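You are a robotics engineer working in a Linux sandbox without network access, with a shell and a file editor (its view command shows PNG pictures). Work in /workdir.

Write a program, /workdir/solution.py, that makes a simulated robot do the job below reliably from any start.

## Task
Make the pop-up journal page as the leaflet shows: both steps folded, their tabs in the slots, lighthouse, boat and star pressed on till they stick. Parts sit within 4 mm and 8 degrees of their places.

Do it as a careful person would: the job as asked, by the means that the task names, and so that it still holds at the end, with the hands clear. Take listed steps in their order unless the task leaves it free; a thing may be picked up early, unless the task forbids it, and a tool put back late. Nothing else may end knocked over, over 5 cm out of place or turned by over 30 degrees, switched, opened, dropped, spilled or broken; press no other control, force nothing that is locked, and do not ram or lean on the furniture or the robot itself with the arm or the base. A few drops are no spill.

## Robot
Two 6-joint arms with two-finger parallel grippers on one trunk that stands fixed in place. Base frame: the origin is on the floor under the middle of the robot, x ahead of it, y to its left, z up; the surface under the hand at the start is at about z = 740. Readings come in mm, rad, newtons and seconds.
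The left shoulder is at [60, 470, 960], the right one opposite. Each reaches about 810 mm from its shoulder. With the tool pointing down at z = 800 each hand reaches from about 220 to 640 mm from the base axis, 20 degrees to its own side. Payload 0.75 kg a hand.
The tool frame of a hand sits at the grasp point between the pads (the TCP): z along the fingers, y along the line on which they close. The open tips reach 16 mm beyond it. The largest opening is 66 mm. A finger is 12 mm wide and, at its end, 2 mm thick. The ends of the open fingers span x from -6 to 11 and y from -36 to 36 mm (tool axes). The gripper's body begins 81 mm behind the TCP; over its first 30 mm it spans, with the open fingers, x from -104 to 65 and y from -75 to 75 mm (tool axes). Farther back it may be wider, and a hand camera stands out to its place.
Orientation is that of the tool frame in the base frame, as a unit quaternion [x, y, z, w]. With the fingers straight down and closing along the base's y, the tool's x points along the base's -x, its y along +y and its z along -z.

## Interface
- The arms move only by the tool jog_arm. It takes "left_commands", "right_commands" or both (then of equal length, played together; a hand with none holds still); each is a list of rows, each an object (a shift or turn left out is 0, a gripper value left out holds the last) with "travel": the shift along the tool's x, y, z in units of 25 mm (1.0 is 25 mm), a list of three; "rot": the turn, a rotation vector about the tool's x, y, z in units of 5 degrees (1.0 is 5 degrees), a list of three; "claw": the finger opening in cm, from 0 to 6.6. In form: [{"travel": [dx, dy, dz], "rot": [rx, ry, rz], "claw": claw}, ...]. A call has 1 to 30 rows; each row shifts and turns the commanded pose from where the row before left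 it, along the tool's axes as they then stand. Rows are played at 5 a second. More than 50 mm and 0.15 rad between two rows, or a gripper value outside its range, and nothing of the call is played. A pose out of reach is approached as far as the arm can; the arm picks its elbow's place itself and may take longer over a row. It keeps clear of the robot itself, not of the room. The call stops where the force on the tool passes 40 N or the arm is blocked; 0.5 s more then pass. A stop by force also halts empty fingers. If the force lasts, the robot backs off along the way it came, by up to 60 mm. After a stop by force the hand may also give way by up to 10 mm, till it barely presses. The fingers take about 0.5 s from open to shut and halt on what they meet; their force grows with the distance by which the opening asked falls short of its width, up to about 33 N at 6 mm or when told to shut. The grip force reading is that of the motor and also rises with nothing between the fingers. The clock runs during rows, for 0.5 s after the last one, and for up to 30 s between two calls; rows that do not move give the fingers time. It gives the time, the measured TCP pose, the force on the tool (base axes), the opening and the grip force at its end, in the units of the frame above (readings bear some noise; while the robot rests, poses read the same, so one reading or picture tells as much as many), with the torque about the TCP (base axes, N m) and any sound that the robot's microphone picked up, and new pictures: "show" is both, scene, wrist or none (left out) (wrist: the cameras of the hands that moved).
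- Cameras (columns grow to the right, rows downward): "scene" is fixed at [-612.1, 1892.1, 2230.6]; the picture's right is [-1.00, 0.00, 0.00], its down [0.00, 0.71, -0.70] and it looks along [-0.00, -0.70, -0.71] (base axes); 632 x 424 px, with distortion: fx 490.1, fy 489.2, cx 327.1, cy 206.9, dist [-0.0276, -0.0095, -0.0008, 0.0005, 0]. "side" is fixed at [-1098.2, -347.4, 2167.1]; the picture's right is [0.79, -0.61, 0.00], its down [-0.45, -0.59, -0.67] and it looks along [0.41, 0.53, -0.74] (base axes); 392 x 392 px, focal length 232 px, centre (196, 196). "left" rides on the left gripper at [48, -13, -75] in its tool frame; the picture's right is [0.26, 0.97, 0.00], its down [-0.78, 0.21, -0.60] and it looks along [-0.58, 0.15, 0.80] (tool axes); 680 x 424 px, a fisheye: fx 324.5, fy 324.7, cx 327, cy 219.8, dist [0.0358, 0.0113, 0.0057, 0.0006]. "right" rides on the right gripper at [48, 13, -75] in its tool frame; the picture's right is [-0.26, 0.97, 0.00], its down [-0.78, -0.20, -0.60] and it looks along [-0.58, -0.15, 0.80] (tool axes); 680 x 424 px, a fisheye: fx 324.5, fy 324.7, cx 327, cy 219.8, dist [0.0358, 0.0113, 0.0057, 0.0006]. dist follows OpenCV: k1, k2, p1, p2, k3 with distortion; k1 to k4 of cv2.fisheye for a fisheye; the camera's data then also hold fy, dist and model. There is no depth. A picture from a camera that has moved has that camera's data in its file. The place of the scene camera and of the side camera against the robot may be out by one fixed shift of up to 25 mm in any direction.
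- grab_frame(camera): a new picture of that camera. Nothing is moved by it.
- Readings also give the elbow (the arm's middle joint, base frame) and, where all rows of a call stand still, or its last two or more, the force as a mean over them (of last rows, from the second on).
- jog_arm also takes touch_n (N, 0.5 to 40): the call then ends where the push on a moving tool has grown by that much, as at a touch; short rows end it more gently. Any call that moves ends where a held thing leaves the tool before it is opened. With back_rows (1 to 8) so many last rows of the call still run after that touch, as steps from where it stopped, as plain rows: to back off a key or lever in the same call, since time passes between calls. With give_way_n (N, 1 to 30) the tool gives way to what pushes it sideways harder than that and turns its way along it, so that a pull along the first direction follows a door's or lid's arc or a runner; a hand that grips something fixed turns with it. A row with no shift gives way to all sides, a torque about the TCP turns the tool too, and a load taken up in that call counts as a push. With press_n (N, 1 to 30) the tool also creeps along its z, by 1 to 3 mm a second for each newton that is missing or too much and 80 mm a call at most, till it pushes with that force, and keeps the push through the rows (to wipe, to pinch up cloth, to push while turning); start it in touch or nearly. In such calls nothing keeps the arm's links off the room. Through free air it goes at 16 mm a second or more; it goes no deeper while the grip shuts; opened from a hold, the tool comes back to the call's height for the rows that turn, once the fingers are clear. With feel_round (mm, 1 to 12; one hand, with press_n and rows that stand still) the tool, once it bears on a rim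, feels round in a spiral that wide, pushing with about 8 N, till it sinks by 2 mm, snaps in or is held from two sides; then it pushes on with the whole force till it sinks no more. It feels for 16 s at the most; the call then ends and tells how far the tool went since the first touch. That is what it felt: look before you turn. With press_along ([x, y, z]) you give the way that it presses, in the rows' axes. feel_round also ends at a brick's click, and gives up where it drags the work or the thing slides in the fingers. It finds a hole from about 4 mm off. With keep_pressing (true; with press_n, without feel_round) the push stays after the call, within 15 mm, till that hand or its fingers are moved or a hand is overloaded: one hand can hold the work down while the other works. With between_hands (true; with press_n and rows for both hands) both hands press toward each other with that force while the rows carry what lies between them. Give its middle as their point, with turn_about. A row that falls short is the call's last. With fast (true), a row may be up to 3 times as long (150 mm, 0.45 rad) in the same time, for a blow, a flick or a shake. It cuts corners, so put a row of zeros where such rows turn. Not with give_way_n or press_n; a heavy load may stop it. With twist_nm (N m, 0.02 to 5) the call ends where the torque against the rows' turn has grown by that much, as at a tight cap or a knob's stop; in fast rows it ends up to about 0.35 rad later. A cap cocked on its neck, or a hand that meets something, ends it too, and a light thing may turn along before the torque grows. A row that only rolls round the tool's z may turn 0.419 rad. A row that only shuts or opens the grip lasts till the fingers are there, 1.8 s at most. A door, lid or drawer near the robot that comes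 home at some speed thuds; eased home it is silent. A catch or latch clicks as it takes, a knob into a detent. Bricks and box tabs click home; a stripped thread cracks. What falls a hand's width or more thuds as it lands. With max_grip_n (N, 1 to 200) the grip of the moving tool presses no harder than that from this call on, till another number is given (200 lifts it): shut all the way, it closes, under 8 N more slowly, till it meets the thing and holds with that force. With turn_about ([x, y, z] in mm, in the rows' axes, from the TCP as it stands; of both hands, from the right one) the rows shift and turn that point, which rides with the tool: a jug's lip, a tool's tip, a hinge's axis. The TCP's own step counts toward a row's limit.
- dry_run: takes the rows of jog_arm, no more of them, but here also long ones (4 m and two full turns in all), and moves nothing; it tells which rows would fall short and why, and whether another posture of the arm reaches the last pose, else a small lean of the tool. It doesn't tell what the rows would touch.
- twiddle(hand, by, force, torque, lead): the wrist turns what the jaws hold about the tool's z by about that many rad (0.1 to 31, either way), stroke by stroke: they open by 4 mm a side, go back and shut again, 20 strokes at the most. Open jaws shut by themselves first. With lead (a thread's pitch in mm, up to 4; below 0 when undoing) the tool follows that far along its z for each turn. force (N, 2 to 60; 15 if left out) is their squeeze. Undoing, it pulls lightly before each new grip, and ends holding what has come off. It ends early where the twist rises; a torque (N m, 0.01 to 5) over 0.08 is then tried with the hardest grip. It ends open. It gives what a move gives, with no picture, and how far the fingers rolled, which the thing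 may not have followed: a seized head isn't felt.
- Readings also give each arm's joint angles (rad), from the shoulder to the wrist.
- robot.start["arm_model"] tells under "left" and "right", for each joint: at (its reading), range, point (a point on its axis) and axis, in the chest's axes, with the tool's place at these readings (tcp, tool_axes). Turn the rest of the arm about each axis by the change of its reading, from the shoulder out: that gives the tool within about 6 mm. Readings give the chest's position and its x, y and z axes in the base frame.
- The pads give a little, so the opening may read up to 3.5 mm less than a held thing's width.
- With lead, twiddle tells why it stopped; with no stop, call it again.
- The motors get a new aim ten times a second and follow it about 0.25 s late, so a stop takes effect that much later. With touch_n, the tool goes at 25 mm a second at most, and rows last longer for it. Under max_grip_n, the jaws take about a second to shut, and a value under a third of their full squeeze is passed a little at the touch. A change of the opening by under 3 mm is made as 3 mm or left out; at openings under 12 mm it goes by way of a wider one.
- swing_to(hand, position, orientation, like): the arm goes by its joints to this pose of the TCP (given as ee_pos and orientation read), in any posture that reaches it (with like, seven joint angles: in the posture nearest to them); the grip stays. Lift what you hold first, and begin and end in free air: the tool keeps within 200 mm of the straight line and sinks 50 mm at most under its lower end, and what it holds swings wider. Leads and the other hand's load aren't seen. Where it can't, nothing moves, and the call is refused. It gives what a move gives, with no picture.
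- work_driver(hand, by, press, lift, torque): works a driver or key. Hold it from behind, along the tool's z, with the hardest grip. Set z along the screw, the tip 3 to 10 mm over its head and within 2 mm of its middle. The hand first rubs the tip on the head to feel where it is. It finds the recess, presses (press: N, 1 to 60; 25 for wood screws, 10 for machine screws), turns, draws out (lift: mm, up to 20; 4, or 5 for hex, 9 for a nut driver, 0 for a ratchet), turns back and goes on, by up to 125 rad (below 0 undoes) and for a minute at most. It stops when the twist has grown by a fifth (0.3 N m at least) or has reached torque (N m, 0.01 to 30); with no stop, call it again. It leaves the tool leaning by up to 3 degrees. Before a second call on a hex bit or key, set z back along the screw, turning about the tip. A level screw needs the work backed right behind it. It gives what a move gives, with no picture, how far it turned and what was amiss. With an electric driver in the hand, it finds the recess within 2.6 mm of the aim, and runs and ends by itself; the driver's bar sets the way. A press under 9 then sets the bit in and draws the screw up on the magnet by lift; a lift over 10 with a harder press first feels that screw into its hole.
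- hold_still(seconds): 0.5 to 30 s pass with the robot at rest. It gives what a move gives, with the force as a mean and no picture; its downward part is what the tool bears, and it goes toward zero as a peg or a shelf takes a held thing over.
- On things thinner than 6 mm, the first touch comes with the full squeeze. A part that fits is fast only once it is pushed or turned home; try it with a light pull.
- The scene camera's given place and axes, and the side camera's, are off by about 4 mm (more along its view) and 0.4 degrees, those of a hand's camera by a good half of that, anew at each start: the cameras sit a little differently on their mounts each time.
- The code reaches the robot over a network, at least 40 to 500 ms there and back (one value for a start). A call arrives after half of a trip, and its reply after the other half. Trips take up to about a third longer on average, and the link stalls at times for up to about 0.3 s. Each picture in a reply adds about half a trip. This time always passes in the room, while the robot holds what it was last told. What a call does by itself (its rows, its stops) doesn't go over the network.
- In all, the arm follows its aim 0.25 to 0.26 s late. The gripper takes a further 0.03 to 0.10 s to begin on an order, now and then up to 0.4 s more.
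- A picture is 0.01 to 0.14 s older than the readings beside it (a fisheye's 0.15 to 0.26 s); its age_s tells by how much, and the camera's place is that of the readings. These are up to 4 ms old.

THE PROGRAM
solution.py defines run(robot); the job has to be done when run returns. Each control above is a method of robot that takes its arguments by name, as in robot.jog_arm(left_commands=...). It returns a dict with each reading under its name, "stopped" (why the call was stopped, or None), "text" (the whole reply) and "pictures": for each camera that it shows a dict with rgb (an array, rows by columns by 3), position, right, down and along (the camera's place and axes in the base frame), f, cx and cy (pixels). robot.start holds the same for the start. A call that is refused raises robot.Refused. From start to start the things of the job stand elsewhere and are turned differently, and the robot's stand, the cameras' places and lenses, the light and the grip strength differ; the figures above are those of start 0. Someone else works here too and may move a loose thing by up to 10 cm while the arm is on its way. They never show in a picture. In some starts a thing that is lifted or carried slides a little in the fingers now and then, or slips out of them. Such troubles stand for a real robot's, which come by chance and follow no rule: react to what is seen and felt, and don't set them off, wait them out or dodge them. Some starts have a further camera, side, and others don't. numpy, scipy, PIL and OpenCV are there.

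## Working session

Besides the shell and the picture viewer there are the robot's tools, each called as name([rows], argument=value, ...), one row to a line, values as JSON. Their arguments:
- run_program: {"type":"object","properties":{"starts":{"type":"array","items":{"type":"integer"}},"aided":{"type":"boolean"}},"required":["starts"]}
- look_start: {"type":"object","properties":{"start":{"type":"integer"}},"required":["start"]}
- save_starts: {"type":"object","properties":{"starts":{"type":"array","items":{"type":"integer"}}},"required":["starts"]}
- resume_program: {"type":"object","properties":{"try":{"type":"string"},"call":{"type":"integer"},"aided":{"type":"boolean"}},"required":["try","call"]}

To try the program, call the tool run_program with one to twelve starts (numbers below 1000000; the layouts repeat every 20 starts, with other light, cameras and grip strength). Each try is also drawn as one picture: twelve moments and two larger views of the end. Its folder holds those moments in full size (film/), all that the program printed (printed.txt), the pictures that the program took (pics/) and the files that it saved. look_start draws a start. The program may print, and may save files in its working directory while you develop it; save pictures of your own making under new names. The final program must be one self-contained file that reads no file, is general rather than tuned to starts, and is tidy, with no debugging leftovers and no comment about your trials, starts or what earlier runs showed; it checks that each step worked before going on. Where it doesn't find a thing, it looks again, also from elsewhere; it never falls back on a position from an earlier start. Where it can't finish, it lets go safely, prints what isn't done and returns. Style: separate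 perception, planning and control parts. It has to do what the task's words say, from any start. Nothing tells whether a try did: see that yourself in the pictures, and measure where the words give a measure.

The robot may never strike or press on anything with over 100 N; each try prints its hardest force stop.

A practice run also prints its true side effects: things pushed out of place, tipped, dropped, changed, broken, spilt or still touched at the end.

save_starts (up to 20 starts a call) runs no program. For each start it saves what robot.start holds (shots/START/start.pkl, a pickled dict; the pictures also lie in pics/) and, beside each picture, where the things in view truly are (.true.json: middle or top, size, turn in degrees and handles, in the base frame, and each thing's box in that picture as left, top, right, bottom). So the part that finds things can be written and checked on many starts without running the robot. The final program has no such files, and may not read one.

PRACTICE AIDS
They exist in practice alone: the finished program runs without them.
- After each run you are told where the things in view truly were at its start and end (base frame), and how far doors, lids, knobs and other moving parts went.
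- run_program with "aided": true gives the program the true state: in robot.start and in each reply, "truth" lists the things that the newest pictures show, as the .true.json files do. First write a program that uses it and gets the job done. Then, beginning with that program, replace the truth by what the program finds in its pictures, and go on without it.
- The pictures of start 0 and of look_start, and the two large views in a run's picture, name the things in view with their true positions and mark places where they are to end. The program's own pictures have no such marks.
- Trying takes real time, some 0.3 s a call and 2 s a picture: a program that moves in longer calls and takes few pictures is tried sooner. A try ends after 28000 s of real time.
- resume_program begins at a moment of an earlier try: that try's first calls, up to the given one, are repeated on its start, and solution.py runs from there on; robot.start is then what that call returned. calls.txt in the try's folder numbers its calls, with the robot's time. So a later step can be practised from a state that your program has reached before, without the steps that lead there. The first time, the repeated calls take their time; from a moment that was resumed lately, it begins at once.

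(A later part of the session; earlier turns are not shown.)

```bash
cd /workdir && cat src/c_model.py src/d_plan.py
```

```text
# ======================================================================================
# The arm's model, learnt from the pictures
# ======================================================================================

JOINTS = [0, 1, 3, 4, 5, 6]     # of the seven readings; the third is no joint


class Kinematics:
    """The arm as its readings have it, in the base frame."""

    def __init__(self, start, hand):
        model, chest = start["arm_model"][hand], Pose(start["chest position"], np.array(start["chest axes"]).T)
        self.rest = np.array(model["at"])[JOINTS]
        self.limits = np.array(model["range"])[JOINTS]
        self.points = chest.apply(np.array(model["point"])[JOINTS])
        self.axes = unit(np.array(model["axis"])[JOINTS]) @ chest.R.T
        self.tool = chest @ Pose(model["tcp"], squared_up(np.array(model["tool_axes"]).T))

    def chain(self, q):
        """The tool's pose, and a point on and the direction of each joint's axis."""
        p, R = np.zeros(3), np.eye(3)
        points, axes = np.empty((6, 3)), np.empty((6, 3))
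        for k in range(6):
            points[k], axes[k] = R @ self.points[k] + p, R @ self.axes[k]
            R = R @ turn((q[k] - self.rest[k]) * self.axes[k])
            p = points[k] - R @ self.points[k]
        return Pose(p, R) @ self.tool, points, axes

    def pose(self, q):
        return self.chain(q)[0]

    def jacobian(self, q):
        tool, points, axes = self.chain(q)
        return tool, np.vstack([np.cross(axes, tool.p - points).T, axes.T])

    def joints(self, pose, near):
        """The joint angles for a pose, or None where it is out of reach."""
        q, weights = near.copy(), vec(1, 1, 1, 200, 200, 200)
        for _ in range(60):
            tool, jacobian = self.jacobian(q)
            error, jacobian = pose.minus(tool) * weights, jacobian * weights[:, None]
            if np.abs(error).max() < 0.01:
                return q
            change = np.linalg.solve(jacobian.T @ jacobian + 2 * np.eye(6), jacobian.T @ error)
            q += change * min(1.0, 0.3 / np.abs(change).max())
        return None

    def joints_read(self, q, pose):
        """Blends the rounded joint readings with the finer reading of the tool's pose."""
        weights = 1 / vec(0.1, 0.1, 0.1, 1e-3, 1e-3, 1e-3)
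        tool, jacobian = self.jacobian(q)
        jacobian = jacobian * weights[:, None]
        return q + np.linalg.solve(jacobian.T @ jacobian + np.eye(6) / 8e-4 ** 2,
                                   jacobian.T @ (pose.minus(tool) * weights))

    def weight_torques(self, q):
        """Roughly what the links' weight puts on each joint (N m)."""
        tool, points, axes = self.chain(q)
        places = np.array([(points[1] + points[2]) / 2, (points[2] + points[3]) / 2, (points[3] + points[4]) / 2,
                           points[5], tool.apply((-10, 0, -125))])
        masses = vec(0.9, 0.35, 0.41, 0.2, 0.6)
        levers = np.array([masses[k:] @ (places[k:] - points[j]) for j, k in enumerate((0, 0, 1, 2, 3, 4))])
        return -9.81e-3 * (levers[:, 1] * axes[:, 0] - levers[:, 0] * axes[:, 1])


class Calibration:
    """Maps joint readings to the hand's true pose in the kit frame.

    A Kalman filter learns the page's place, each joint's offset, gain, sag and play, and the camera's seat.
    """
    KIT, OFFSET, GAIN, SAG, PLAY, SEAT = (slice(6 * k, 6 * k + 6) for k in range(6))
    SPREAD = np.concatenate([
        vec(60, 60, 20, 0.005, 0.005, 0.15), vec(0.03, 0.025, 0.03, 0.06, 0.04, 0.06), np.full(6, 0.005),
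        1e-3 * vec(0.1, 0.7, 1.5, 5, 5, 5), 1e-3 * vec(0.3, 0.3, 0.4, 1.5, 0.8, 1.2),
        vec(2.5, 1.5, 3.5, 0.004, 0.004, 0.004)])
    SCATTER = vec(0.2, 0.2, 0.2, 1.2e-3, 1.2e-3, 1.2e-3)    # of a sighting about the model

    def __init__(self, kinematics, kit, seat):
        self.kinematics, self.base, self.seat = kinematics, kit.inverse(), seat
        self.values = np.zeros(len(self.SPREAD))
        self.covariance = np.diag(self.SPREAD ** 2)

    def _base(self, values):
        return Pose(values[0:3], turn(values[3:6])) @ self.base

    def _joint_errors(self, values, q, weight, ways):
        return (values[self.OFFSET] + values[self.GAIN] * (q - self.kinematics.rest)
                + values[self.SAG] * weight + values[self.PLAY] * ways)

    def _tool(self, values, q, weight, ways):
        return self._base(values) @ self.kinematics.pose(q + self._joint_errors(values, q, weight, ways))

    def _camera(self, values, q, weight, ways):
        return self._tool(values, q, weight, ways) @ self.seat.nudged(values[self.SEAT])

    def kit(self):
        """The kit's pose in the base frame."""
        return self._base(self.values).inverse()

    def tip(self, q, ways=0):
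        return self._tool(self.values, q, self.kinematics.weight_torques(q), ways) @ TIP

    def camera(self, q, ways=0):
        return self._camera(self.values, q, self.kinematics.weight_torques(q), ways)

    def camera_spread(self, q):
        """How far off camera(q) may be, as a nudge."""
        weight = self.kinematics.weight_torques(q)
        camera = self._camera(self.values, q, weight, 0)
        slopes = np.array([self._camera(self.values + step, q, weight, 0).minus(camera)
                           for step in np.diag(self.SPREAD * 1e-3)]).T / (self.SPREAD * 1e-3)
        return np.sqrt(np.diag(slopes @ self.covariance @ slopes.T) + self.SCATTER ** 2)

    def joints(self, tip, near):
        """The joint readings at which the fingertips truly have this pose, or None."""
        errors = self._joint_errors(self.values, near, self.kinematics.weight_torques(near), 0)
        true = self.kinematics.joints(self.kit() @ tip @ TIP.inverse(), near + errors)
        if true is None:
            return None
        q = true - errors
        return true - self._joint_errors(self.values, q, self.kinematics.weight_torques(q), 0)

    @classmethod
    def _root(cls, information):
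        covariance = np.linalg.inv(information + np.diag(vec(1e-4, 1e-4, 1e-4, 1, 1, 1))) + np.diag(cls.SCATTER ** 2)
        return np.linalg.cholesky(np.linalg.inv(covariance)).T

    def _learn(self, predict, fit):
        mean, prior, root = self.values, np.linalg.cholesky(np.linalg.inv(self.covariance)).T, self._root(fit.information)
        self.values, information = solve(
            lambda values: np.concatenate([prior @ (values - mean), root @ predict(values).minus(fit.pose)]),
            mean, self.SPREAD * 1e-3)
        self.covariance = np.linalg.inv(information)

    def camera_seat(self):
        return self.seat.nudged(self.values[self.SEAT])

    def add_seat(self, fit):
        """Takes in where the fingers' outlines put the camera on the hand."""
        self._learn(lambda values: self.seat.nudged(values[self.SEAT]), fit)

    def add(self, q, ways, fit):
        """Takes in where the page's edges put the camera."""
        weight = self.kinematics.weight_torques(q)
        self._learn(lambda values: self._camera(values, q, weight, ways), fit)

    def loosen(self, shift):
        """Allows for the page having slid by about this much."""
        self.covariance[[0, 1, 5], [0, 1, 5]] += vec(shift, shift, shift / 150) ** 2

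    def move_kit(self, kit):
        """The page has been found at another pose, given in the kit frame so far."""
        place = Pose(self.values[0:3], turn(self.values[3:6]))
        self.base = place.inverse() @ kit.inverse() @ place @ self.base


class Servos:
    """How far each joint's command must lead it (rad) for its weight, its friction and a push."""
    STIFFNESS = vec(43, 265, 227, 78, 37, 10.4)             # N m per rad
    SAG = 1e-3 * vec(0, -2.55, -4.8, 0, 0, 0)               # per N m of weight
    FRICTION = 1e-3 * vec(4.4, 4.0, 8.7, 3.4, 2.7, 6.2)
    LOAD_FRICTION = 1e-3 * vec(0, 1.1, 0, 0, 0, 0)          # per N m of weight

    @classmethod
    def lead(cls, weight, ways, torques):
        return cls.SAG * weight + ways * (cls.FRICTION + cls.LOAD_FRICTION * np.abs(weight)) + torques / cls.STIFFNESS


# ======================================================================================
# Planning: poses of the fingertips in the kit frame
# ======================================================================================

RAISED = (3, 92, 6)             # angles of the back, top and face creases as a strip is pinched
CREASING = ((90, 20, 0), (15, 12, 116), (14, 66, 58), (13, 113, 8), (35, 65, 25))     # ... and those that it is led through
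TRAVEL_Z = 165.0                # fingertips above this pass over everything on the board


def hand_axes(azimuth, lean, roll=0.0):
    """Tool axes of a hand whose fingers point down and, by lean, toward the azimuth (degrees)."""
    return about(Z, azimuth) @ about(Y, -lean) @ np.diag([-1.0, 1.0, -1.0]) @ about(Z, roll)


def from_side(side, lean, roll=0.0):
    """Tool axes of a hand that comes in from its own side, its fingers closing along x."""
    return hand_axes(-90 * side, lean, roll * side)


def placed(axes, feature, point):
    """The pose that puts a feature, given from the fingertips in tool axes, on a point."""
    return Pose(vec(*point) - axes @ vec(*feature), axes)


def in_xz(degrees):
    return vec(math.cos(math.radians(degrees)), 0, math.sin(math.radians(degrees)))


def park_pose(side):
    return Pose((30, 330 * side, 250), hand_axes(0, 0))


def survey_poses(side):
    """Views from which a hand looks for the page."""
    return [Pose((x, y * side, 200), hand_axes(0, 0)) for x, y in ((60, 20), (60, 130), (170, 20), (60, -70))]


def calibration_poses(side):
    return [Pose((20, 60 * side, 120), hand_axes(0, 0)), Pose((100, 90 * side, 100), from_side(side, 30)),
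            Pose((170, 80 * side, 60), from_side(side, 35, -20))]


def hold_pose(step):
    """Where the other hand holds the page down while a step is folded."""
    x, y, lean = step.hold
    return placed(hand_axes(106 * step.side, lean), (TIP_HALF, 0, 0), (x, y, 0))


def flick_pose(step, x, z, tilt=8.0):
    """The corner of the open hand's far finger at the strip's end, beside the tab."""
    return placed(from_side(step.side, 36, -tilt), (TIP_HALF, step.side * FULL_OPENING / 2, 0),
                  (x, step.y + step.side * (step.half_width - 10), z))


def lifting_poses(step, touch, shapes):
    """The far finger, which touches the flat strip's end at this point, drags the end up through these shapes."""
    ends = [touch + step.corners(folds)[3] - step.corners((0, 0, 0))[3] for folds in shapes]
    return [flick_pose(step, x, z, max(8, 0.25 * sum(folds))) for (x, _, z), folds in zip(ends, shapes)]


def raising_poses(step):
    """The far finger, from under the strip's end, stands its top and face panels up."""
    points = [step.corners((0, top, 2))[3] - 18 * in_xz(max(72, top)) for top in (12, 30, 45, 60, 75)]
    return [flick_pose(step, x, z, 20) for x, _, z in points]


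def pinch_pose(step, folds, back_off=0.0):
    """The fingertips on the face panel, coming over its free end."""
    heading = sum(folds)
    point = step.corners(folds)[2] + (step.face_length - 18 + back_off) * in_xz(heading) + (0, 16 * step.side, 0)
    return Pose(point, about(Y, 90 - heading) @ from_side(step.side, 10))


def creasing_poses(step, start, end):
    start, end = vec(*start), vec(*end)
    return [pinch_pose(step, start + (end - start) * k / 12) for k in range(1, 13)]


def over_strip(step, x, z):
    return Pose((x, step.y + 10 * step.side, z), from_side(step.side, 20))


def push_over_poses(step, angle):
    """The shut fingers push the back panel over from behind, up to this angle."""
    way = [vec(1.25, 0, 0.48), vec(0.77, 0, 0.48)] + [0.81 * in_xz(a) for a in np.linspace(62, angle, 4)]
    return [over_strip(step, HINGE_X + step.height * x, step.height * z) for x, _, z in way]


def astride(step, far_x, z, opening):
    """The hand astride the step, its far fingertip at far_x."""
    return over_strip(step, far_x - opening / 2, z)


def step_view(step):
    return Pose((50, step.y + 75 * step.side, 85), from_side(step.side, 25))


def part_view(part, at):
    """A view of a part that waits at this pose."""
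    return at @ Pose((-65, 0, 105), hand_axes(0, 0))


def cutout_grip(part):
    """The fingertips in a cutout's frame."""
    return Pose((0, 0, part.grip_z), from_side(part.step.side, 10))


def cutout_landing(part, gap, z):
    """A cutout in front of its place, leaning a little away from the step."""
    return Pose(vec(*part.place) + (-gap, 0, z), about(Y, -3))


def at_cutout(part, near_x, z, opening):
    """The hand astride a cutout and its step, its near fingertip at near_x."""
    return Pose((near_x + opening / 2, part.step.y, z), from_side(part.step.side, 10))


def star_axes(pitch):
    """Tool axes of a hand that comes from the left, pitched down this far, one finger over the other."""
    return hand_axes(-90, 90 - pitch, -90)


def in_yz(degrees):
    return vec(0, math.cos(math.radians(degrees)), math.sin(math.radians(degrees)))


def star_grip(back_off=0.0):
    """The fingertips round the star's left point, in its frame."""
    return placed(star_axes(32), (0, 2, -9), (0, STAR_POINT + 0.5 + back_off, 0))


def star_tipped(degrees):
    """The fingertips as they tip the star up over its block's far edge, in its frame at rest."""
    return placed(star_axes(32), (0, 0, -9), (STAR_POINT + 0.5) * Y + 46 * (in_yz(degrees) - Y))


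def star_heel(pitch, opening, y, z=0.0):
    """The lower fingertip on the page, y from the middle of the star's place."""
    return placed(star_axes(pitch), (0, opening / 2, 0), vec(*STAR.place) + (0, y, z))


def star_presses():
    return [Pose(vec(*STAR.place) + (x, y, 0.6), hand_axes(0, 0)) for x, y in ((0, 0), (0, 14), (-12, 0), (0, -14), (7, 0))]
```

```bash
cd /workdir && cat src/e_control.py
```

```text
# ======================================================================================
# Control
# ======================================================================================

ROW_SHIFT, ROW_TURN, CALL_ROWS = 25.0, math.radians(5), 30     # units and size of a jog_arm call
LEAST_ELBOW = 0.42              # rad; straighter than this the arm is at the end of its reach
LEAST_WRIST = 0.12
MOST_BIAS = vec(4, 4, 4, 0.02, 0.02, 0.02)      # learnt from one move
TABLE_Z = 750.0                 # about the page's height in the base frame


class Arm:
    """One arm, moved by the true pose of its fingertips in the kit frame."""

    def __init__(self, robot, hand, kit):
        self.robot, self.hand, self.partner = robot, hand, None
        self.side = 1.0 if hand == "left" else -1.0
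        self.kinematics = Kinematics(robot.start, hand)
        self.clicks = 0
        self.ways = np.zeros(6)
        self.read(robot.start)
        self.command = self.read_pose       # what the robot has been told, in its own terms
        self.goal = self.q                  # the joint readings that are wanted
        self.bias = np.zeros(6)             # what the commands lack beyond the servos' model
        self.push = np.zeros(3)             # the force that the fingertips are to exert
        seat = self.read_pose.inverse() @ Picture(robot.start["pictures"][hand]).read_pose
        self.calibration = Calibration(self.kinematics, kit, seat)

    # ---- readings

    def read(self, reply):
        def value(name):
            return np.array(reply[f"{self.hand}_{name}"], float)

        self.read_pose = Pose(value("ee_pos"), Rotation.from_quat(value("orientation")).as_matrix())
        self.q = self.kinematics.joints_read(value("joint angles")[JOINTS], self.read_pose)
        self.force = value("contact_force")
        self.opening = float(value("grip_width"))
        self.reply = reply

    @property
    def tip(self):
        return self.calibration.tip(self.q, self.ways)

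    @property
    def aim(self):
        """Where the fingertips are meant to be."""
        return self.calibration.tip(self.goal)

    # ---- paths, as lists of joint readings, one for each row

    def usable(self, q):
        low, high = self.kinematics.limits.T
        return (q is not None and q[2] > LEAST_ELBOW and q[4] > LEAST_WRIST
                and bool(np.all((q > low + 0.05) & (q < high - 0.05))))

    def posture(self, tip):
        """The joint readings for a pose of the fingertips, with the wrist bent the usual way."""
        seed = self.kinematics.rest.copy()
        seed[[1, 2, 3, 4]] = 0.5, 1.2, 0.0, 1.3
        for roll in (0.0, 2.0, -2.0):
            seed[5] = roll
            q = self.calibration.joints(tip, seed)
            if q is not None:
                if q[4] < 0:
                    q[[3, 4, 5]] = q[3] + math.pi, -q[4], q[5] + math.pi
                q = self.calibration.joints(tip, (q + math.pi) % (2 * math.pi) - math.pi)
                if self.usable(q):
                    return q
        return None

    def line(self, tips, speed, spin=30.0, start=None):
        """A path straight through poses of the fingertips, at mm and degrees a second."""
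        q = self.goal if start is None else start
        here, path = self.calibration.tip(q), []
        for tip in tips:
            change = tip.minus(here)
            rows = max(1, math.ceil(5 * max(np.linalg.norm(change[:3]) / speed,
                                            math.degrees(np.linalg.norm(change[3:])) / spin)))
            for k in range(1, rows + 1):
                q = self.calibration.joints(here.nudged(change * k / rows), q)
                if not self.usable(q):
                    raise Trouble(f"the {self.hand} arm can't reach {tip.p.round()}")
                path.append(q)
            here = tip
        return path

    def sweep(self, q, start=None):
        """A path on which the joints turn evenly to q."""
        start = self.goal if start is None else start
        poses = [self.kinematics.pose(start + (q - start) * k / 10) for k in range(11)]
        steps = np.array([b.minus(a) for a, b in zip(poses, poses[1:])])
        rows = math.ceil(10 * max(np.linalg.norm(steps[:, :3], axis=1).max() / 25,
                                  np.linalg.norm(steps[:, 3:], axis=1).max() / 0.11, 0.1))
        return [start + (q - start) * k / rows for k in range(1, rows + 1)]

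    # ---- playing paths

    def _command(self, q, ways, torques):
        return self.kinematics.pose(q + Servos.lead(self.kinematics.weight_torques(q), ways, torques)).nudged(self.bias)

    def commands(self, path, push):
        """What to tell the robot for a path, over which the fingertips' push changes evenly to the one given."""
        commands, reached = [], self.goal.copy()
        for k, q in enumerate(path, 1):
            moving = np.abs(q - reached) > 5e-4
            self.ways[moving], reached[moving] = np.sign(q - reached)[moving], q[moving]
            tool, points, axes = self.kinematics.chain(q)
            force = self.calibration.kit().R @ (self.push + (push - self.push) * k / len(path))
            torques = 1e-3 * np.cross(axes, tool.apply(TIP.p) - points) @ force
            commands.append(self._command(q, self.ways, torques))
        self.goal, self.push = path[-1], push
        return commands

    def _row(self, command, opening):
        local = self.command.inverse() @ command
        self.command = command
        row = {"travel": (local.p / ROW_SHIFT).tolist(), "rot": (rotvec_of(local.R) / ROW_TURN).tolist()}
        return row if opening is None else {**row, "claw": opening / 10}

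    def play(self, commands, openings=(), **options):
        """Plays commanded poses, with the openings that go with the first of them."""
        waiting = list(zip_longest(commands, openings))
        while waiting:
            rows = [self._row(*entry) for entry in waiting[:CALL_ROWS]]
            reply = self.robot.jog_arm(**{f"{self.hand}_commands": rows}, **options)
            self.read(reply)
            self.clicks += "click" in str(reply.get("heard"))
            reason = reply["stopped"] or next((reply[key] for key in reply if "out of reach" in key), None)
            played = len(rows)
            if reason:
                self.command = self._command(self.q, 0, 0)
                self.partner.take_up(reply)
                if "left the tool" not in reason:
                    raise Trouble(f"the {self.hand} arm was stopped: {reason}")
                played = int(re.search(r"row (\d+)", reason).group(1)) - 1
            waiting = waiting[played:]

    def take_up(self, reply):
        """A stop of the other arm also halts this one where it is: it takes up its push again."""
        self.read(reply)
        self.command = self._command(self.q, 0, 0)
        if self.push.any():
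            self.follow([self.goal], self.push)

    def wait(self, rows=1, **options):
        self.play([self.command] * rows, **options)

    def follow(self, path, push=(0, 0, 0), opening=None, evenly=False, free=False, **options):
        """Plays a path, going to an opening at once or evenly along it.

        In free air the arm learns its bias from where it comes to rest.
        """
        commands, openings = self.commands(path, vec(*push)), [] if opening is None else [opening]
        if evenly:
            openings = np.linspace(min(self.opening, FULL_OPENING), opening, len(path) + 1)[1:].tolist()
        self.play(commands + commands[-1:], openings, **options)
        if free:
            self.bias += 0.5 * np.clip(self.kinematics.pose(self.goal).minus(self.read_pose), -MOST_BIAS, MOST_BIAS)

    def restart(self):
        """Tells the robot anew where the hand is to be, so that its command is known."""
        pose = self.read_pose.shifted((0, 0, 10))
        self.read(self.robot.swing_to(hand=self.hand, position=pose.p.tolist(),
                                      orientation=Rotation.from_matrix(pose.R).as_quat().tolist()))
        self.command, self.goal, self.push = pose, self.q, np.zeros(3)

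    def settle(self, within=1.0, axes=(1, 1, 1), tries=8):
        """Makes up, in free air, for what the last move fell short or overshot by."""
        aim, goal = self.aim, self.goal
        for k in range(tries):
            if np.linalg.norm((self.tip.p - aim.p) * axes) < within * (1 + k / tries):
                return
            self.goal = self.q
            self.follow([goal], free=True)

    def move(self, *tips, speed=80.0, spin=30.0, **options):
        self.follow(self.line(tips, speed, spin), **options)

    def swing(self, tip, **options):
        q = self.posture(tip)
        if q is None:
            raise Trouble(f"the {self.hand} arm can't reach {tip.p.round()}")
        self.follow(self.sweep(q), free=True, **options)

    def grip(self, opening, force=None):
        options = {} if force is None else {"max_grip_n": force}
        self.play([self.command] * 2, [opening], **options)

    # ---- the hand's camera

    def snap(self):
        """A picture at rest, placed by the calibration."""
        before = self.q
        self.wait(show="wrist")
        if np.abs(self.q - before).max() > 2.5e-3:
            self.wait(2, show="wrist")
        picture = Picture(self.reply["pictures"][self.hand])
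        picture.pose = self.calibration.camera(self.q, self.ways)
        return picture

    def look(self, flat_steps, slid=3.0):
        """A picture placed by the page's edges, which renews the page's place.  None if they aren't where they were."""
        picture = self.snap()
        self.calibration.loosen(slid)
        spread = self.calibration.camera_spread(self.q)
        doubt = 3 * (spread[3:].max() + spread[:3].max() / 150) * picture.focal[0]
        reaches = [r for r in (40, 28, 18, 10, 6) if r < 1.5 * doubt] + [4, 2.5]
        return self._accept(picture, fit_camera(picture, picture.pose, kit_edges(flat_steps), reaches, 4 * spread), 35)

    def search(self, flat_steps):
        """Like look, for a page that may lie anywhere in the picture."""
        picture = self.snap()
        fit = locate(picture, flat_steps)
        if fit.support >= 80:
            found = picture.pose @ fit.pose.inverse()
            self.calibration.move_kit(Pose((*found.p[:2], 0), about(Z, math.degrees(rotvec_of(found.R)[2]))))
            self.calibration.loosen(30.0)
        return self._accept(picture, fit, 80)

    def _accept(self, picture, fit, least_support):
        if fit.support < least_support:
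            return None
        self.calibration.add(self.q, self.ways, fit)
        picture.pose = self.calibration.camera(self.q, self.ways)
        return picture

    def find_fingers(self, picture):
        fit = fit_camera(picture, self.calibration.camera_seat(), finger_edges(self.opening), (16, 10, 6, 3, 2),
                         Calibration.SPREAD[Calibration.SEAT])
        if fit.support >= 40:
            self.calibration.add_seat(fit)
```

```bash
cd /workdir && cat src/f_job.py
```

```text
# ======================================================================================
# The job
# ======================================================================================

HOLD_FORCE = 18.0
STAR_LEAST_X = 286.0            # nearer to the robot's body than this, the page's star place is out of reach


class Job:
    def __init__(self, robot):
        self.robot = robot
        self.flat = list(STEPS)         # the steps whose strips still lie flat
        kit = self.first_glance()
        self.arms = {side: Arm(robot, hand, kit) for side, hand in ((1, "left"), (-1, "right"))}
        for side, arm in self.arms.items():
            arm.partner = self.arms[-side]

    def first_glance(self):
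        """Roughly where the page lies in the base frame, or else the middle of the hands' reach."""
        support, kit = 100, Pose((330, 0, TABLE_Z))
        for hand in ("left", "right"):
            picture = Picture(self.robot.start["pictures"][hand])
            picture.pose = picture.read_pose.shifted((0, 0, -TABLE_Z))
            fit = locate(picture, self.flat)
            if fit.support > support:
                found = picture.read_pose @ fit.pose.inverse()
                support, kit = fit.support, Pose((*found.p[:2], TABLE_Z), about(Z, math.degrees(rotvec_of(found.R)[2])))
        return kit

    # ---- getting about

    def rise(self, arm, z=TRAVEL_Z):
        here = arm.aim
        if here.p[2] < z:
            arm.move(here.shifted((0, 0, z - here.p[2])), free=True)

    def travel(self, arm, pose, z=TRAVEL_Z, **options):
        """Up, across at height z and straight down to a pose."""
        self.rise(arm, z)
        arm.swing(pose.shifted((0, 0, max(0.0, z - pose.p[2]))), **options)
        if pose.p[2] < z:
            arm.move(pose, free=True)

    def park(self, arm):
        self.travel(arm, park_pose(arm.side), opening=FULL_OPENING)

    def survey(self, arm):
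        for pose in survey_poses(arm.side):
            self.travel(arm, pose)
            picture = arm.search(self.flat)
            if picture:
                return picture
        raise Trouble("the page is not to be seen")

    def calibrate(self):
        for arm in self.arms.values():
            arm.restart()
        self.park(self.arms[1])
        for arm in (self.arms[-1], self.arms[1]):
            arm.find_fingers(self.survey(arm))
            for pose in calibration_poses(arm.side):
                arm.swing(pose)
                picture = arm.look(self.flat, slid=0.0)
                if picture:
                    arm.find_fingers(picture)
            arm.home = arm.calibration.kit()
            self.park(arm)

    # ---- folding

    def hold(self, step):
        arm, pose = self.arms[-step.side], hold_pose(step)
        self.travel(arm, pose.shifted((0, 0, 70)), opening=FULL_OPENING)
        arm.look(self.flat)
        arm.move(pose.shifted((0, 0, 8)), opening=0, free=True)
        arm.settle(2.0)
        arm.move(pose, speed=15)
        arm.follow([arm.goal] * 3, push=(0, 0, -HOLD_FORCE))

    def draw_page(self, step, least_x):
        """Takes the page by a folded step and slides it away from the robot's body, if it lies nearer than this."""
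        arm = self.arms[step.side]
        short = least_x - arm.calibration.kit().p[0]
        if short < 3:
            return
        wide = min(FULL_OPENING, step.depth + 22)
        grip = Pose((step.slot_x + step.depth / 2, step.y - 15 * step.side, 0.4 * step.height), from_side(step.side, 10))
        self.travel(arm, grip.shifted((0, 0, 0.6 * step.height + 8)), z=100, opening=wide)
        arm.settle(1.5)
        arm.move(grip, speed=30)
        arm.grip(0, 12)
        arm.wait(5)
        start = arm.tip.p
        arm.move(grip.shifted((short, 0, 0)), speed=15, push=(0.7, 0, 0))
        arm.follow([arm.goal])
        arm.grip(wide)
        slid = Pose((arm.tip.p - start) * (1, 1, 0))
        arm.move(arm.aim.shifted((0, 0, 70)), speed=30)
        for arm in self.arms.values():
            arm.calibration.move_kit(slid)
            arm.calibration.loosen(4.0)

    def unhold(self, step):
        arm = self.arms[-step.side]
        arm.follow([arm.goal] * 3)
        arm.move(arm.aim.shifted((0, 0, 15)), speed=20)

    def feel_for_end(self, step):
        """Slides the far finger along the mat against the strip's end and tells where it comes to rest."""
        arm, end = self.arms[step.side], step.flat_end
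        arm.move(flick_pose(step, end + 6, MAT_Z), speed=10, push=(0, 0, -3))
        arm.move(flick_pose(step, end - 2, MAT_Z), speed=10, push=(-1.6, 0, -2))
        return arm.tip.apply((TIP_HALF, step.side * FULL_OPENING / 2, 0))

    def bend_up(self, step):
        """Drags the strip's end up by friction, first a little for a better hold, then till it stays bent."""
        arm, end = self.arms[step.side], step.flat_end
        arm.move(flick_pose(step, end + 7, 40), flick_pose(step, end + 7, 4), free=True)
        poses = lifting_poses(step, self.feel_for_end(step), [(0, 0, 0), (1.5, 1.5, 1)])
        arm.move(poses[0], push=(-1.7, 0, -1))
        arm.move(poses[1], speed=10, push=(-1.7, 0, 0))
        arm.move(poses[1].shifted((7, 0, -2)), speed=10)
        poses = lifting_poses(step, self.feel_for_end(step), [(0, 0, 0), (2, 4, 4), (3, 10, 7), (6, 21, 11), (9, 33, 14)])
        arm.move(poses[0], push=(-1.7, 0, -1))
        arm.move(*poses[1:3], speed=20, push=(-1.7, 0, 0))
        arm.move(*poses[3:], speed=40, push=(-1.2, 0, 0))
        arm.move(flick_pose(step, end + 7, 55), speed=30)

    def raise_strip(self, step):
        """Gets a finger under the strip, raises it and pinches its face panel."""
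        arm, end = self.arms[step.side], step.flat_end
        self.travel(arm, flick_pose(step, end - 30, 70, 20), opening=FULL_OPENING)
        arm.look(self.flat)
        self.flat.remove(step)
        for _ in range(7):
            self.bend_up(step)
            arm.move(flick_pose(step, end + 7, 1.5, 20), free=True)
            for p in raising_poses(step): arm.move(p, speed=30)
            arm.move(pinch_pose(step, RAISED), speed=20, spin=15, opening=16, evenly=True)
            arm.grip(0)
            arm.wait(2)
            if arm.opening > 0.3:
                return
            arm.move(flick_pose(step, end - 65, 135, 20), flick_pose(step, end - 10, 95, 20), opening=FULL_OPENING)
        raise Trouble("the strip keeps slipping away")

    def crease(self, step):
        arm, folds = self.arms[step.side], RAISED
        for target in CREASING:
            arm.move(*creasing_poses(step, folds, target), speed=60, spin=40)
            folds = target
        arm.grip(50)
        arm.move(pinch_pose(step, folds, 40), speed=40)

    def push_over(self, step):
        """Pushes the back panel upright, and on beyond that if it springs back."""
        arm = self.arms[step.side]
        for angle in (88, 132):
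            poses = push_over_poses(step, angle)
            clear = poses[2].shifted((30, 0, 0))
            arm.move(poses[0].shifted((0, 0, 110)), opening=0, free=True)
            arm.move(poses[0], free=True)
            arm.move(*poses[1:], speed=30)
            arm.move(*poses[-2:1:-1], clear, speed=40)
            arm.move(clear.shifted((10, 0, 100)), opening=FULL_OPENING, free=True)
            self.folds = self.shape(step)
            if self.folds[0] > 58:
                return

    def tuck_in(self, step):
        arm, h = self.arms[step.side], step.height
        corners = step.corners(self.folds)
        clear = corners[1][0] + 7
        self.travel(arm, astride(step, clear + 4, corners[:, 2].max() + 10, FULL_OPENING), z=130)
        for x, z in ((clear, h + 15), (clear, h), (clear - 2, 0.8 * h), (HINGE_X + 9, 0.65 * h), (HINGE_X + 3, 0.54 * h),
                     (HINGE_X + 1, 0.42 * h), (HINGE_X + 1, 0.3 * h)):
            arm.move(astride(step, x, z, FULL_OPENING), speed=20)
        shut = step.depth + 4
        arm.move(astride(step, HINGE_X + 0.5, 0.6 * h, shut), speed=15, opening=shut, evenly=True)
        arm.move(astride(step, HINGE_X + 0.5, 0.6 * h - 11, shut), speed=10)
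        for k in range(1, 9):
            arm.move(astride(step, HINGE_X + 0.5 + 0.8 * k, 0.6 * h - 11 - k, shut), speed=10)
            if arm.clicks:
                break
        arm.clicks = 0
        arm.grip(FULL_OPENING)
        arm.move(arm.aim.shifted((0, 0, 90)), speed=40)

    def fold(self, step):
        self.hold(step)
        self.raise_strip(step)
        self.crease(step)
        self.push_over(step)
        self.tuck_in(step)

    # ---- the parts

    def find(self, arm, part):
        expected = arm.calibration.kit().inverse() @ arm.home @ Pose(part.home)
        self.travel(arm, part_view(part, expected), opening=FULL_OPENING)
        return self.see_part(arm, part, expected)

    def take_cutout(self, part):
        arm = self.arms[part.step.side]
        grip = self.find(arm, part) @ cutout_grip(part)
        self.travel(arm, grip.shifted((0, 0, 35)), z=125, opening=36)
        arm.move(grip, speed=40, free=True)
        arm.settle()
        arm.grip(0, 20)
        arm.wait(5)
        arm.move(arm.aim.shifted((0, 0, 25)), speed=25)

    def stand_cutout(self, part):
        arm, grip = self.arms[part.step.side], cutout_grip(part)
        self.travel(arm, cutout_landing(part, 14, 60) @ grip, z=part.grip_z + 60)
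        arm.look(self.flat)
        arm.move(cutout_landing(part, 14, 5) @ grip, speed=40, free=True)
        arm.settle()
        grip = self.see_held(arm, part, arm.tip @ grip.inverse()).inverse() @ arm.tip
        note('grip', grip.minus(cutout_grip(part)) * vec(1,1,1,57,57,57))
        arm.move(cutout_landing(part, 3, 2) @ grip, speed=20, free=True)
        arm.settle()
        stand = cutout_landing(part, 3, 0) @ grip
        arm.move(stand, speed=10, push=(0, 0, -1))
        arm.grip(12)
        arm.move(stand.shifted((0, 0, -3)), speed=10, push=(0, 0, -2))
        arm.move(stand.shifted((0, 0, -7)), speed=10, push=(0, 0, -3))
        arm.move(stand.shifted((0, 0, -8)), speed=10)

    def press_cutout(self, part):
        arm, step = self.arms[part.step.side], part.step
        x, z, shut = part.place[0], arm.aim.p[2], step.depth + 10
        wide = min(FULL_OPENING, step.depth + 22)
        arm.move(at_cutout(part, x - 6, z, 12), speed=15)
        arm.move(at_cutout(part, x - 6, z, wide), speed=20, opening=wide, evenly=True)
        arm.move(at_cutout(part, x - 7, step.height / 2, wide), speed=20)
        arm.move(at_cutout(part, x - 5, step.height / 2, shut), speed=8, opening=shut, evenly=True)
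        arm.grip(0, 18)
        arm.wait(18)
        arm.grip(wide)
        arm.move(arm.aim.shifted((0, 0, 90)), speed=30)

    def take_star(self):
        arm = self.arms[1]
        star = self.find(arm, STAR)
        self.travel(arm, star @ star_grip(25), z=130, opening=14)
        arm.settle()
        arm.move(star @ star_grip(), speed=20, free=True)
        arm.settle()
        arm.grip(0, 4)
        arm.wait(6)
        arm.move(*[star @ star_tipped(degrees) for degrees in (10, 20, 32)], speed=15)
        arm.grip(0, 15)
        arm.move(arm.aim.shifted((0, 0, 30)), speed=30)

    def lay_star(self):
        arm, foot = self.arms[1], vec(*STAR.place) - STAR_POINT * Y

        def carried(degrees, opening=0.0):
            return placed(star_axes(43), (0, opening / 2, -8.6), foot + 2 * STAR_POINT * in_yz(degrees))

        hover = carried(48).shifted((0, 0, 12))
        arm.move(hover.shifted((20, 150, 55)), hover.shifted((0, 0, 25)), hover, free=True)
        arm.settle()
        self.travel(arm.partner, Pose((-15, -50, 115), from_side(-1, 15)), opening=FULL_OPENING)
        arm.partner.look(self.flat)
        arm.look(self.flat)
        star = self.see_held(arm, STAR, None)
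        note('star', star.p, np.degrees(rotvec_of(star.R)), 'foot off', star.apply(-STAR_POINT * Y) - foot)
        self.park(arm.partner)
        arm.move(carried(45), carried(40), speed=15)
        arm.move(carried(38, 12), speed=30, opening=12)
        arm.move(*[carried(degrees, 12) for degrees in (28, 18, 9)], speed=15)
        for pitch, opening in ((55, 20), (70, 28), (80, 32)):
            arm.move(star_heel(pitch, opening, 23 + (pitch - 43) / 8, 0.4), speed=20, spin=15, opening=opening)
        arm.move(star_heel(91, 32, 29, 0.4), speed=20, spin=15)
        arm.follow([arm.goal] * 3, push=(0, 0, -6))
        arm.move(arm.aim.shifted((0, 6, 0)), speed=40, opening=44, push=(0, 0, -6))
        arm.move(arm.aim.shifted((0, 0, 30)), speed=20)

    def press_star(self):
        arm = self.arms[1]
        for pose in star_presses():
            arm.move(pose.shifted((0, 0, 8)), speed=40, opening=0, free=True)
            arm.move(pose, speed=15)
            arm.follow([arm.goal] * 2, push=(0, 0, -15))
            arm.wait(8, )
            arm.move(pose.shifted((0, 0, 8)), speed=20)
```

```bash
cd /workdir && cat dev/dbg.py dev/stub.py dev/g1.py dev/g4.py dev/mk.sh dev/w.sh dev/v.sh dev/lib.py dev/coll.py; cat /tmp/t.py
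```

```text
import pickle, os, time, inspect, builtins
np.set_printoptions(precision=1, suppress=True, linewidth=200)
NAMES={'lighthouse':'gummed lighthouse cutout','boat':'gummed boat cutout','star':'gummed paper star'}
class Rec:
    def __init__(s, robot): s.robot=robot; s.start=robot.start; s.Refused=robot.Refused; s.log=[]; s.n=0; s.last=robot.start
    def __getattr__(s, name):
        def call(**kw):
            r=getattr(s.robot,name)(**kw); s.n+=1; s.last=r; return r
        return call
_out=[]; _pics=[]; CALL0=0; WATCH=[None]
def note(*a): _out.append(re.sub(r'\[ +','[',re.sub(r' +',' ',' '.join(str(x) for x in a))).replace('.0,',',').replace('.0]',']').replace('. ',' ').replace('.]',']'))
def things(r): return {t['name']:t for t in r.get('truth') or []}
def folds_of(r,step): return [things(r).get(f'pop-up page {step.name} {p}',{}).get('now') for p in ('back','top','face')]
def where():
    return next((f'{f.function}:{f.lineno-JOB_LINE}' for f in inspect.stack(0) if isinstance(f.frame.f_locals.get('self'),Job) and f.function not in('travel','rise','park')),'')
def true_part(T,part):
    pg=T['pop-up page']; t=T[NAMES[part.name]]; P=Pose(pg['centre'],about(Z,pg['yaw']+90))
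    c=P.inverse().apply(t['centre'])-(0,0,.8); R=about(Z,t['yaw']-pg['yaw'])
    if part is STAR: return Pose(c,R@about(X,t['tilt']))
    R=R@about(Y,90-t['tilt']); return Pose(c-R@Z*t['size'][1]/2,R)
def seen(r):
    T=things(r); out=[]; pg=T.get('pop-up page')
    if pg: out.append('pg%d,%d,%d'%(*pg['centre'][:2],pg['yaw']+90))
    w=WATCH[0]
    if isinstance(w,Step):
        f=folds_of(r,w)
        if None not in f: c=w.corners(f); out+=[np.round(f).astype(int),'tab',(c[3]+3*in_xz(sum(f)))[[0,2]]]
    elif isinstance(w,Part) and pg and NAMES[w.name] in T:
        t=T[NAMES[w.name]]; out+=[true_part(T,w).p,'yaw',t['yaw']-pg['yaw'],'tilt',t['tilt']]
        if w.step and None not in folds_of(r,w.step): out.append(np.round(folds_of(r,w.step)).astype(int))
    return out
_play=Arm.play
def play(a,commands,openings=(),**o):
    n0=a.clicks
    try: _play(a,commands,openings,**o)
    finally: note('#%d'%(a.robot.n+CALL0),where(),a.hand[0],a.tip.p.round(),'m',a.tip.p-a.aim.p,'w',a.opening,*seen(a.reply),*([a.reply['heard']] if a.reply.get('heard') else []),*(['STOP '+a.reply['stopped'][:50]] if a.reply['stopped'] else []))
Arm.play=play
_snap=Arm.snap
def snap(a):
    p=_snap(a); n=a.robot.n+CALL0; cv2.imwrite('p%03d.png'%n,p.rgb[::-1,::-1,::-1].astype(np.uint8))
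    d=a.reply['pictures'][a.hand]; _pics.append(dict(n=n,where=where(),hand=a.hand,data=dict(d),truth=a.reply.get('truth'),pic=p,opening=a.opening)); return p
Arm.snap=snap
_accept=Arm._accept
def accept(a,picture,fit,least):
    before=a.calibration.kit(); r=_accept(a,picture,fit,least); d=(before.inverse()@a.calibration.kit()).minus(Pose()); e=picture.pose.minus(fit.pose)
    note('   look',fit.support,'page moved',d[:3],np.degrees(d[5:]),'fit off',e[:3],np.degrees(e[3:])); return r
Arm._accept=accept
def dump():
    open('notes.txt','w').write('\n'.join(_out)+'\n')
    for e in _pics: p=e.pop('pic'); e['pose']=(p.pose.p,p.pose.R)
    pickle.dump(_pics,open('pics.pkl','wb'))
JOB_LINE=Job.__init__.__code__.co_firstlineno-8
def run(robot):
    robot=Rec(robot)
    try: body(robot)
    except Exception as e:
        import traceback; note(traceback.format_exc()[-900:]); print(repr(e))
    finally: dump()
def checkpoint(name,job):
    robot=job.robot
    class P(pickle.Pickler):
        def persistent_id(s,o): return 'robot' if o is robot else o.name if isinstance(o,(Step,Part)) else None
        def reducer_override(s,o):
            if isinstance(o,type) and o.__name__ in globals() and globals()[o.__name__] is o and o.__module__==__name__: return (eval,('__import__("builtins")._G["%s"]'%o.__name__,))
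            return NotImplemented
    with open(name+'.ck','wb') as f: P(f).dump((robot.n+CALL0,job))
    note('checkpoint',name,robot.n+CALL0)
def restore(run,name,robot):
    global CALL0
    builtins._G=globals()
    class U(pickle.Unpickler):
        def persistent_load(s,p): return {'robot':robot,**{o.name:o for o in(TALL,LOW,LIGHTHOUSE,BOAT,STAR)}}[p]
    CALL0,job=U(open(f'/workdir/runs/{run}/{name}.ck','rb')).load()
    return job
def true_shape(job,step):
    for a in (job.arms[-step.side],job.arms[step.side]):
        a.snap(); f=folds_of(a.reply,step)
        if None not in f: return f
    raise Trouble('no truth')
ARGS={'tall':TALL,'low':LOW,'lh':LIGHTHOUSE,'boat':BOAT}
def stages(job,names):
    for n in names:
        f,*k=n.split('.'); arg=[ARGS[x] for x in k]
        WATCH[0]=arg[0] if arg else STAR if 'star' in f else None
        (getattr(job,f) if hasattr(job,f) else lambda *a: globals()[f](job,*a))(*arg); checkpoint(n,job)
def shape(job,step):
    a=job.arms[step.side]; job.travel(a,step_view(step),z=130); a.look(job.flat); return folds_of(a.reply,step)
Job.shape=shape
def see_part(job,arm,part,expected):
    arm.snap(); T=things(arm.reply)
    if 'pop-up page' not in T or NAMES[part.name] not in T: note('no truth'); return expected
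    t=true_part(T,part); note('expected',expected.p,'true',t.p)
    return Pose(expected.p,expected.R)
def see_held(job,arm,part,expected):
    arm.snap(); T=things(arm.reply); t=true_part(T,part); note('expected',expected and expected.p,'true',t.p); return expected or t
Job.see_part=see_part; Job.see_held=see_held
def view(job,step):
    if job.shape(step)[2]<75: raise Trouble('not latched')
def room(job): job.draw_page(LOW,STAR_LEAST_X)
def room1(job): job.draw_page(TALL,267)
def parkL(job): job.park(job.arms[1])
def parkR(job): job.park(job.arms[-1])
def last(job):
    for a in job.arms.values():
        job.travel(a,Pose((10,20*a.side,130),hand_axes(0,0)),opening=66); a.look(job.flat); job.park(a)
def fold_stages(s): return [f+'.'+s for f in('hold','raise_strip','crease','push_over','tuck_in','view')]
ALL=['calibrate']+fold_stages('tall')+['unhold.tall','parkR','room1']+fold_stages('low')+['unhold.low','parkL','room','parkR','take_cutout.lh','stand_cutout.lh','press_cutout.lh','parkL','take_cutout.boat','stand_cutout.boat','press_cutout.boat','parkR','take_star','lay_star','press_star','parkL','last']
def body(robot):
    job=Job(robot)
    stages(job,ALL)
def body(robot):
    job=restore('044_start0','take_star',robot)
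    WATCH[0]=STAR
    self=job
    arm, foot = self.arms[1], vec(*STAR.place) - STAR_POINT * Y
    arm.read(robot.start); arm.restart()
    def pinched(pitch,tilt,w,depth=8.6):
        return placed(star_axes(pitch), (0, -w / 2, 0), foot + (2 * STAR_POINT-depth) * in_yz(tilt)+0.6*in_yz(tilt+90))
    hover = pinched(43,50,1).shifted((0, 0, 12))
    arm.move(hover.shifted((20, 150, 55)), hover.shifted((0, 0, 25)), hover, free=True)
    arm.settle()
    o=arm.partner
    self.travel(o, Pose((-15, -50, 115), from_side(-1, 15)), opening=FULL_OPENING)
    o.look(self.flat,10); arm.look(self.flat,10)
    arm.move(hover); arm.settle()
    arm.move(pinched(43,48,1),speed=15)
    arm.grip(0,3)
    for t in (40,30,20,12,6):
        arm.move(pinched(43,t,max(1,8.6*math.sin(math.radians(43-t))+1)),speed=15,push=(0,0,-0.5))
    o.snap()
    for p,t,w in ((55,4,7.5),(68,2.5,8.3),(80,1,8.6),(90,0,8.6)):
        arm.move(pinched(p,t,w),speed=15,spin=15,push=(0,0,-2))
    o.snap()
    arm.follow([arm.goal] * 3, push=(0, 0, -12)); arm.wait(5)
    arm.move(arm.aim.shifted((0,6,0)),speed=30,opening=20.6,push=(0,0,-12))
    arm.move(arm.aim.shifted((0,0,20)),speed=20)
    o.snap()
#!/bin/bash
cd /workdir; cat src/[a-f]_*.py dev/dbg.py dev/stub.py dev/$1 > solution.py; python3 -m py_compile solution.py
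#!/bin/bash
# very compact notes: dev/w.sh RUN from to
/workdir/dev/v.sh "$@" | sed -E 's/ m \[[^]]*\]//; s/ pg[0-9,-]+//; s/^#//; s/:[0-9]+ / /' | grep -v '^ *File\|~~\|^ try\|^ stages\|^ (getattr\|Traceback'
#!/bin/bash
# compact view of notes: dev/v.sh RUNDIR_PREFIX [from-regex] [to-regex]
d=$(ls -d /workdir/runs/$1* | head -1)
sed -n "/${2:-#}/,/${3:-ZZZ}/p" $d/notes.txt | grep -v '^checkpoint\|page moved' | sed -E 's/ w ([0-9]+)\.[0-9]/ w\1/; s/raise_strip/raise/; s/_cutout//; s/feel_for_end/feel/' | cut -c1-150
import glob,pickle
exec(''.join(open(f).read() for f in sorted(glob.glob('/workdir/src/[a-f]_*.py'))))
def save(f,im): cv2.imwrite(f,np.ascontiguousarray(im[...,::-1]))
exec(open('/workdir/dev/dbg.py').read()); exec(open('/workdir/dev/coll.py').read())
np.set_printoptions(precision=2, suppress=True, linewidth=200)
LAYOUTS={0:(252,30),2:(352,30),6:(302,-20),9:(252,-70),13:(352,-20),11:(302,30),12:(252,-20)}
def fake_arm(h,centre,z=750.8):
    class Rb: start=pickle.load(open('/workdir/shots/0/start.pkl','rb'))
    return Arm(Rb,h,Pose((*centre,z)))
def pics_of(run):
    out=pickle.load(open(glob.glob(f'/workdir/runs/{run}*/pics.pkl')[0],'rb'))
    for e in out:
        e['pic']=Picture(e['data']); e['pic'].pose=Pose(*e['pose'])
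    return out
def _box(x0,x1,y0,y1,h0,h1,n=10):
    g=np.stack(np.meshgrid(*[np.linspace(a,b,int((b-a)/n)+2) for a,b in((x0,x1),(y0,y1),(-h1,-h0))],indexing='ij'),-1)
    m=np.ones(g.shape[:3],bool); m[1:-1,1:-1,1:-1]=False; return g[m]
def hand_points(w):
    P={}; H=[0,55,68,90]
    F=[]
    for h in np.arange(0,91,4.):
        x0,x1,y0,y1=[np.interp(h,H,v) for v in([-5,-26,-33,-28],[6,17,21,13],[0,5,6,8],[2.5,26,27,28])]
        for sg in(1,-1):
            F+=[(x,sg*(w/2+y),-h) for x in np.linspace(x0,x1,4) for y in(y0,y1)]
    P['finger']=np.array(F); P['rail']=_box(-42,25,-75,75,92,120); P['cam']=_box(25,61,-25,25,85,110); P['bracket']=_box(-115,-40,-27,27,110,160)
    P['wrist']=np.array([(42*math.cos(a),42*math.sin(a),-h) for a in np.arange(0,6.28,.4) for h in range(120,250,12)])
    return P
OBST={'lighthouse':((46,199,-3),(56,241,92)),'lhold':((36,190,-3),(64,250,12)),'star':((119,191,-3),(177,249,30)),'boat':((44,-254,-3),(52,-186,66)),'bhold':((34,-255,-3),(62,-185,12))}
def boxdist(P,lo,hi):
    d=np.maximum(np.array(lo)-P,P-np.array(hi)); return np.linalg.norm(np.maximum(d,0),axis=1)+np.minimum(d.max(1),0)
def clearance(tip,w,obst=OBST,extra={}):
    out=[]
    for n,P in hand_points(w).items():
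        P=tip.apply(P)
        if n!='finger': out.append((P[:,2].min()+2.5,n,'mat'))
        for o,(lo,hi) in {**obst,**extra}.items(): out.append((boxdist(P,lo,hi).min(),n,o))
        d=np.maximum.reduce([(250-P[:,0])*0.89+(P[:,2]+11)*0.454,np.abs(P[:,1])-237,P[:,2]-256]); out.append((d.min(),n,'leaflet'))
    d,a,b=min(out); return round(float(d)),a,b
def hands_apart(t1,w1,t2,w2):
    from scipy.spatial import cKDTree
    A=t1.apply(np.vstack(list(hand_points(w1).values()))); B=t2.apply(np.vstack(list(hand_points(w2).values())))
    return round(float(cKDTree(A).query(B)[0].min()))
exec(open('/workdir/dev/lib.py').read())
OB={'lh':((28,37,0),(36,79,94)),'tall':((32,24,0),(76,92,53)),'boat':((15,-86,0),(20,-18,68)),'low':((18,-88,0),(74,-16,39))}
foot=vec(*STAR.place)-STAR_POINT*Y
L=[Pose(foot+49.4*in_yz(t)+(0,0,z),star_axes(43)) for t,z in((50,10),(30,0),(9,0))]
print([clearance(p,0,OB) for p in L])
for name,p,w in [('view%s'%(k,),Pose(k[:3],hand_axes(k[3],k[4])),66) for k in ((-15,-50,115,90,15),(-30,-5,70,90,20),(-30,0,60,90,25),(-30,10,50,90,30),(-30,-10,80,90,10),(-30,0,60,100,25))]+[('pin%s'%(k,),placed(hand_axes(*k),(TIP_HALF,0,0),(-30,52,0)),0) for k in((90,30),(90,35),(100,25),(100,30),(100,35),(106,30),(106,35),(106,40))]:
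    cam=p@TIP.inverse()@fake_arm('right',(286,30)).calibration.seat
    d=vec(*STAR.place)-cam.p
    ok=[fake_arm('right',(max(286,c[0]),c[1])).posture(p) is not None for c in LAYOUTS.values()]
    print(name,[hands_apart(p,w,l,0) for l in L],clearance(p,w,OB),'dist',np.linalg.norm(d).round(),'elev',np.degrees(np.arcsin(-unit(d)[2])).round(),'off axis',np.degrees(np.arccos(unit(d)@cam.R[:,2])).round(),all(ok))
```

```bash
cd /workdir && ls runs | tail -20; ls runs/044* ; cat dev/mont.py; ls shots | head -30
```

```text
030_start0
031_start2
032_start2
033_start0
034_start1
034_start6
035_start0
036_start0
037_start0
038_start0
039_start0
040_start0
041_start0
042_start0
043_start0
044_start0
045_start0
046_start0
047_start0
048_start0
calls.txt
film
film.png
last.ck
lay_star.ck
notes.txt
p156.png
p178.png
p199.png
p211.png
p216.png
p238.png
p250.png
p255.png
p278.png
p300.png
p301.png
p302.png
p345.png
p350.png
parkL.ck
parkR.ck
pics
pics.pkl
press_cutout.boat.ck
press_cutout.lh.ck
press_star.ck
printed.txt
push_over.low.ck
room.ck
solution.py
stand_cutout.boat.ck
stand_cutout.lh.ck
take_cutout.boat.ck
take_cutout.lh.ck
take_star.ck
tuck_in.low.ck
unhold.low.ck
view.low.ck
import sys
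from PIL import Image, ImageDraw
def mont(files,out,cols=2,scale=1.0,rot=False,crop=None):
    ims=[Image.open(f).convert('RGB') for f in files]
    if crop: ims=[i.crop(crop) for i in ims]
    if rot: ims=[i.rotate(180) for i in ims]
    ims=[i.resize((int(i.width*scale),int(i.height*scale)),Image.LANCZOS) for i in ims]
    w=max(i.width for i in ims);h=max(i.height for i in ims)
    W=Image.new('RGB',(w*cols,h*((len(ims)+cols-1)//cols)))
    for k,(im,f) in enumerate(zip(ims,files)):
        ImageDraw.Draw(im).text((3,3),f.split('/')[-1],fill=(255,0,0)); W.paste(im,((k%cols)*w,(k//cols)*h))
    W.save(out)
if __name__=='__main__':
    import argparse
    a=argparse.ArgumentParser(); a.add_argument('files',nargs='+'); a.add_argument('-o',default='/workdir/pics/a.png'); a.add_argument('-c',type=int,default=2); a.add_argument('-s',type=float,default=1); a.add_argument('-r',action='store_true'); a.add_argument('--crop',type=int,nargs=4)
    a=a.parse_args(); mont(a.files,a.o,a.c,a.s,a.r,a.crop)
0
1
10
11
12
13
14
15
16
17
18
19
2
3
4
5
6
7
8
9
```

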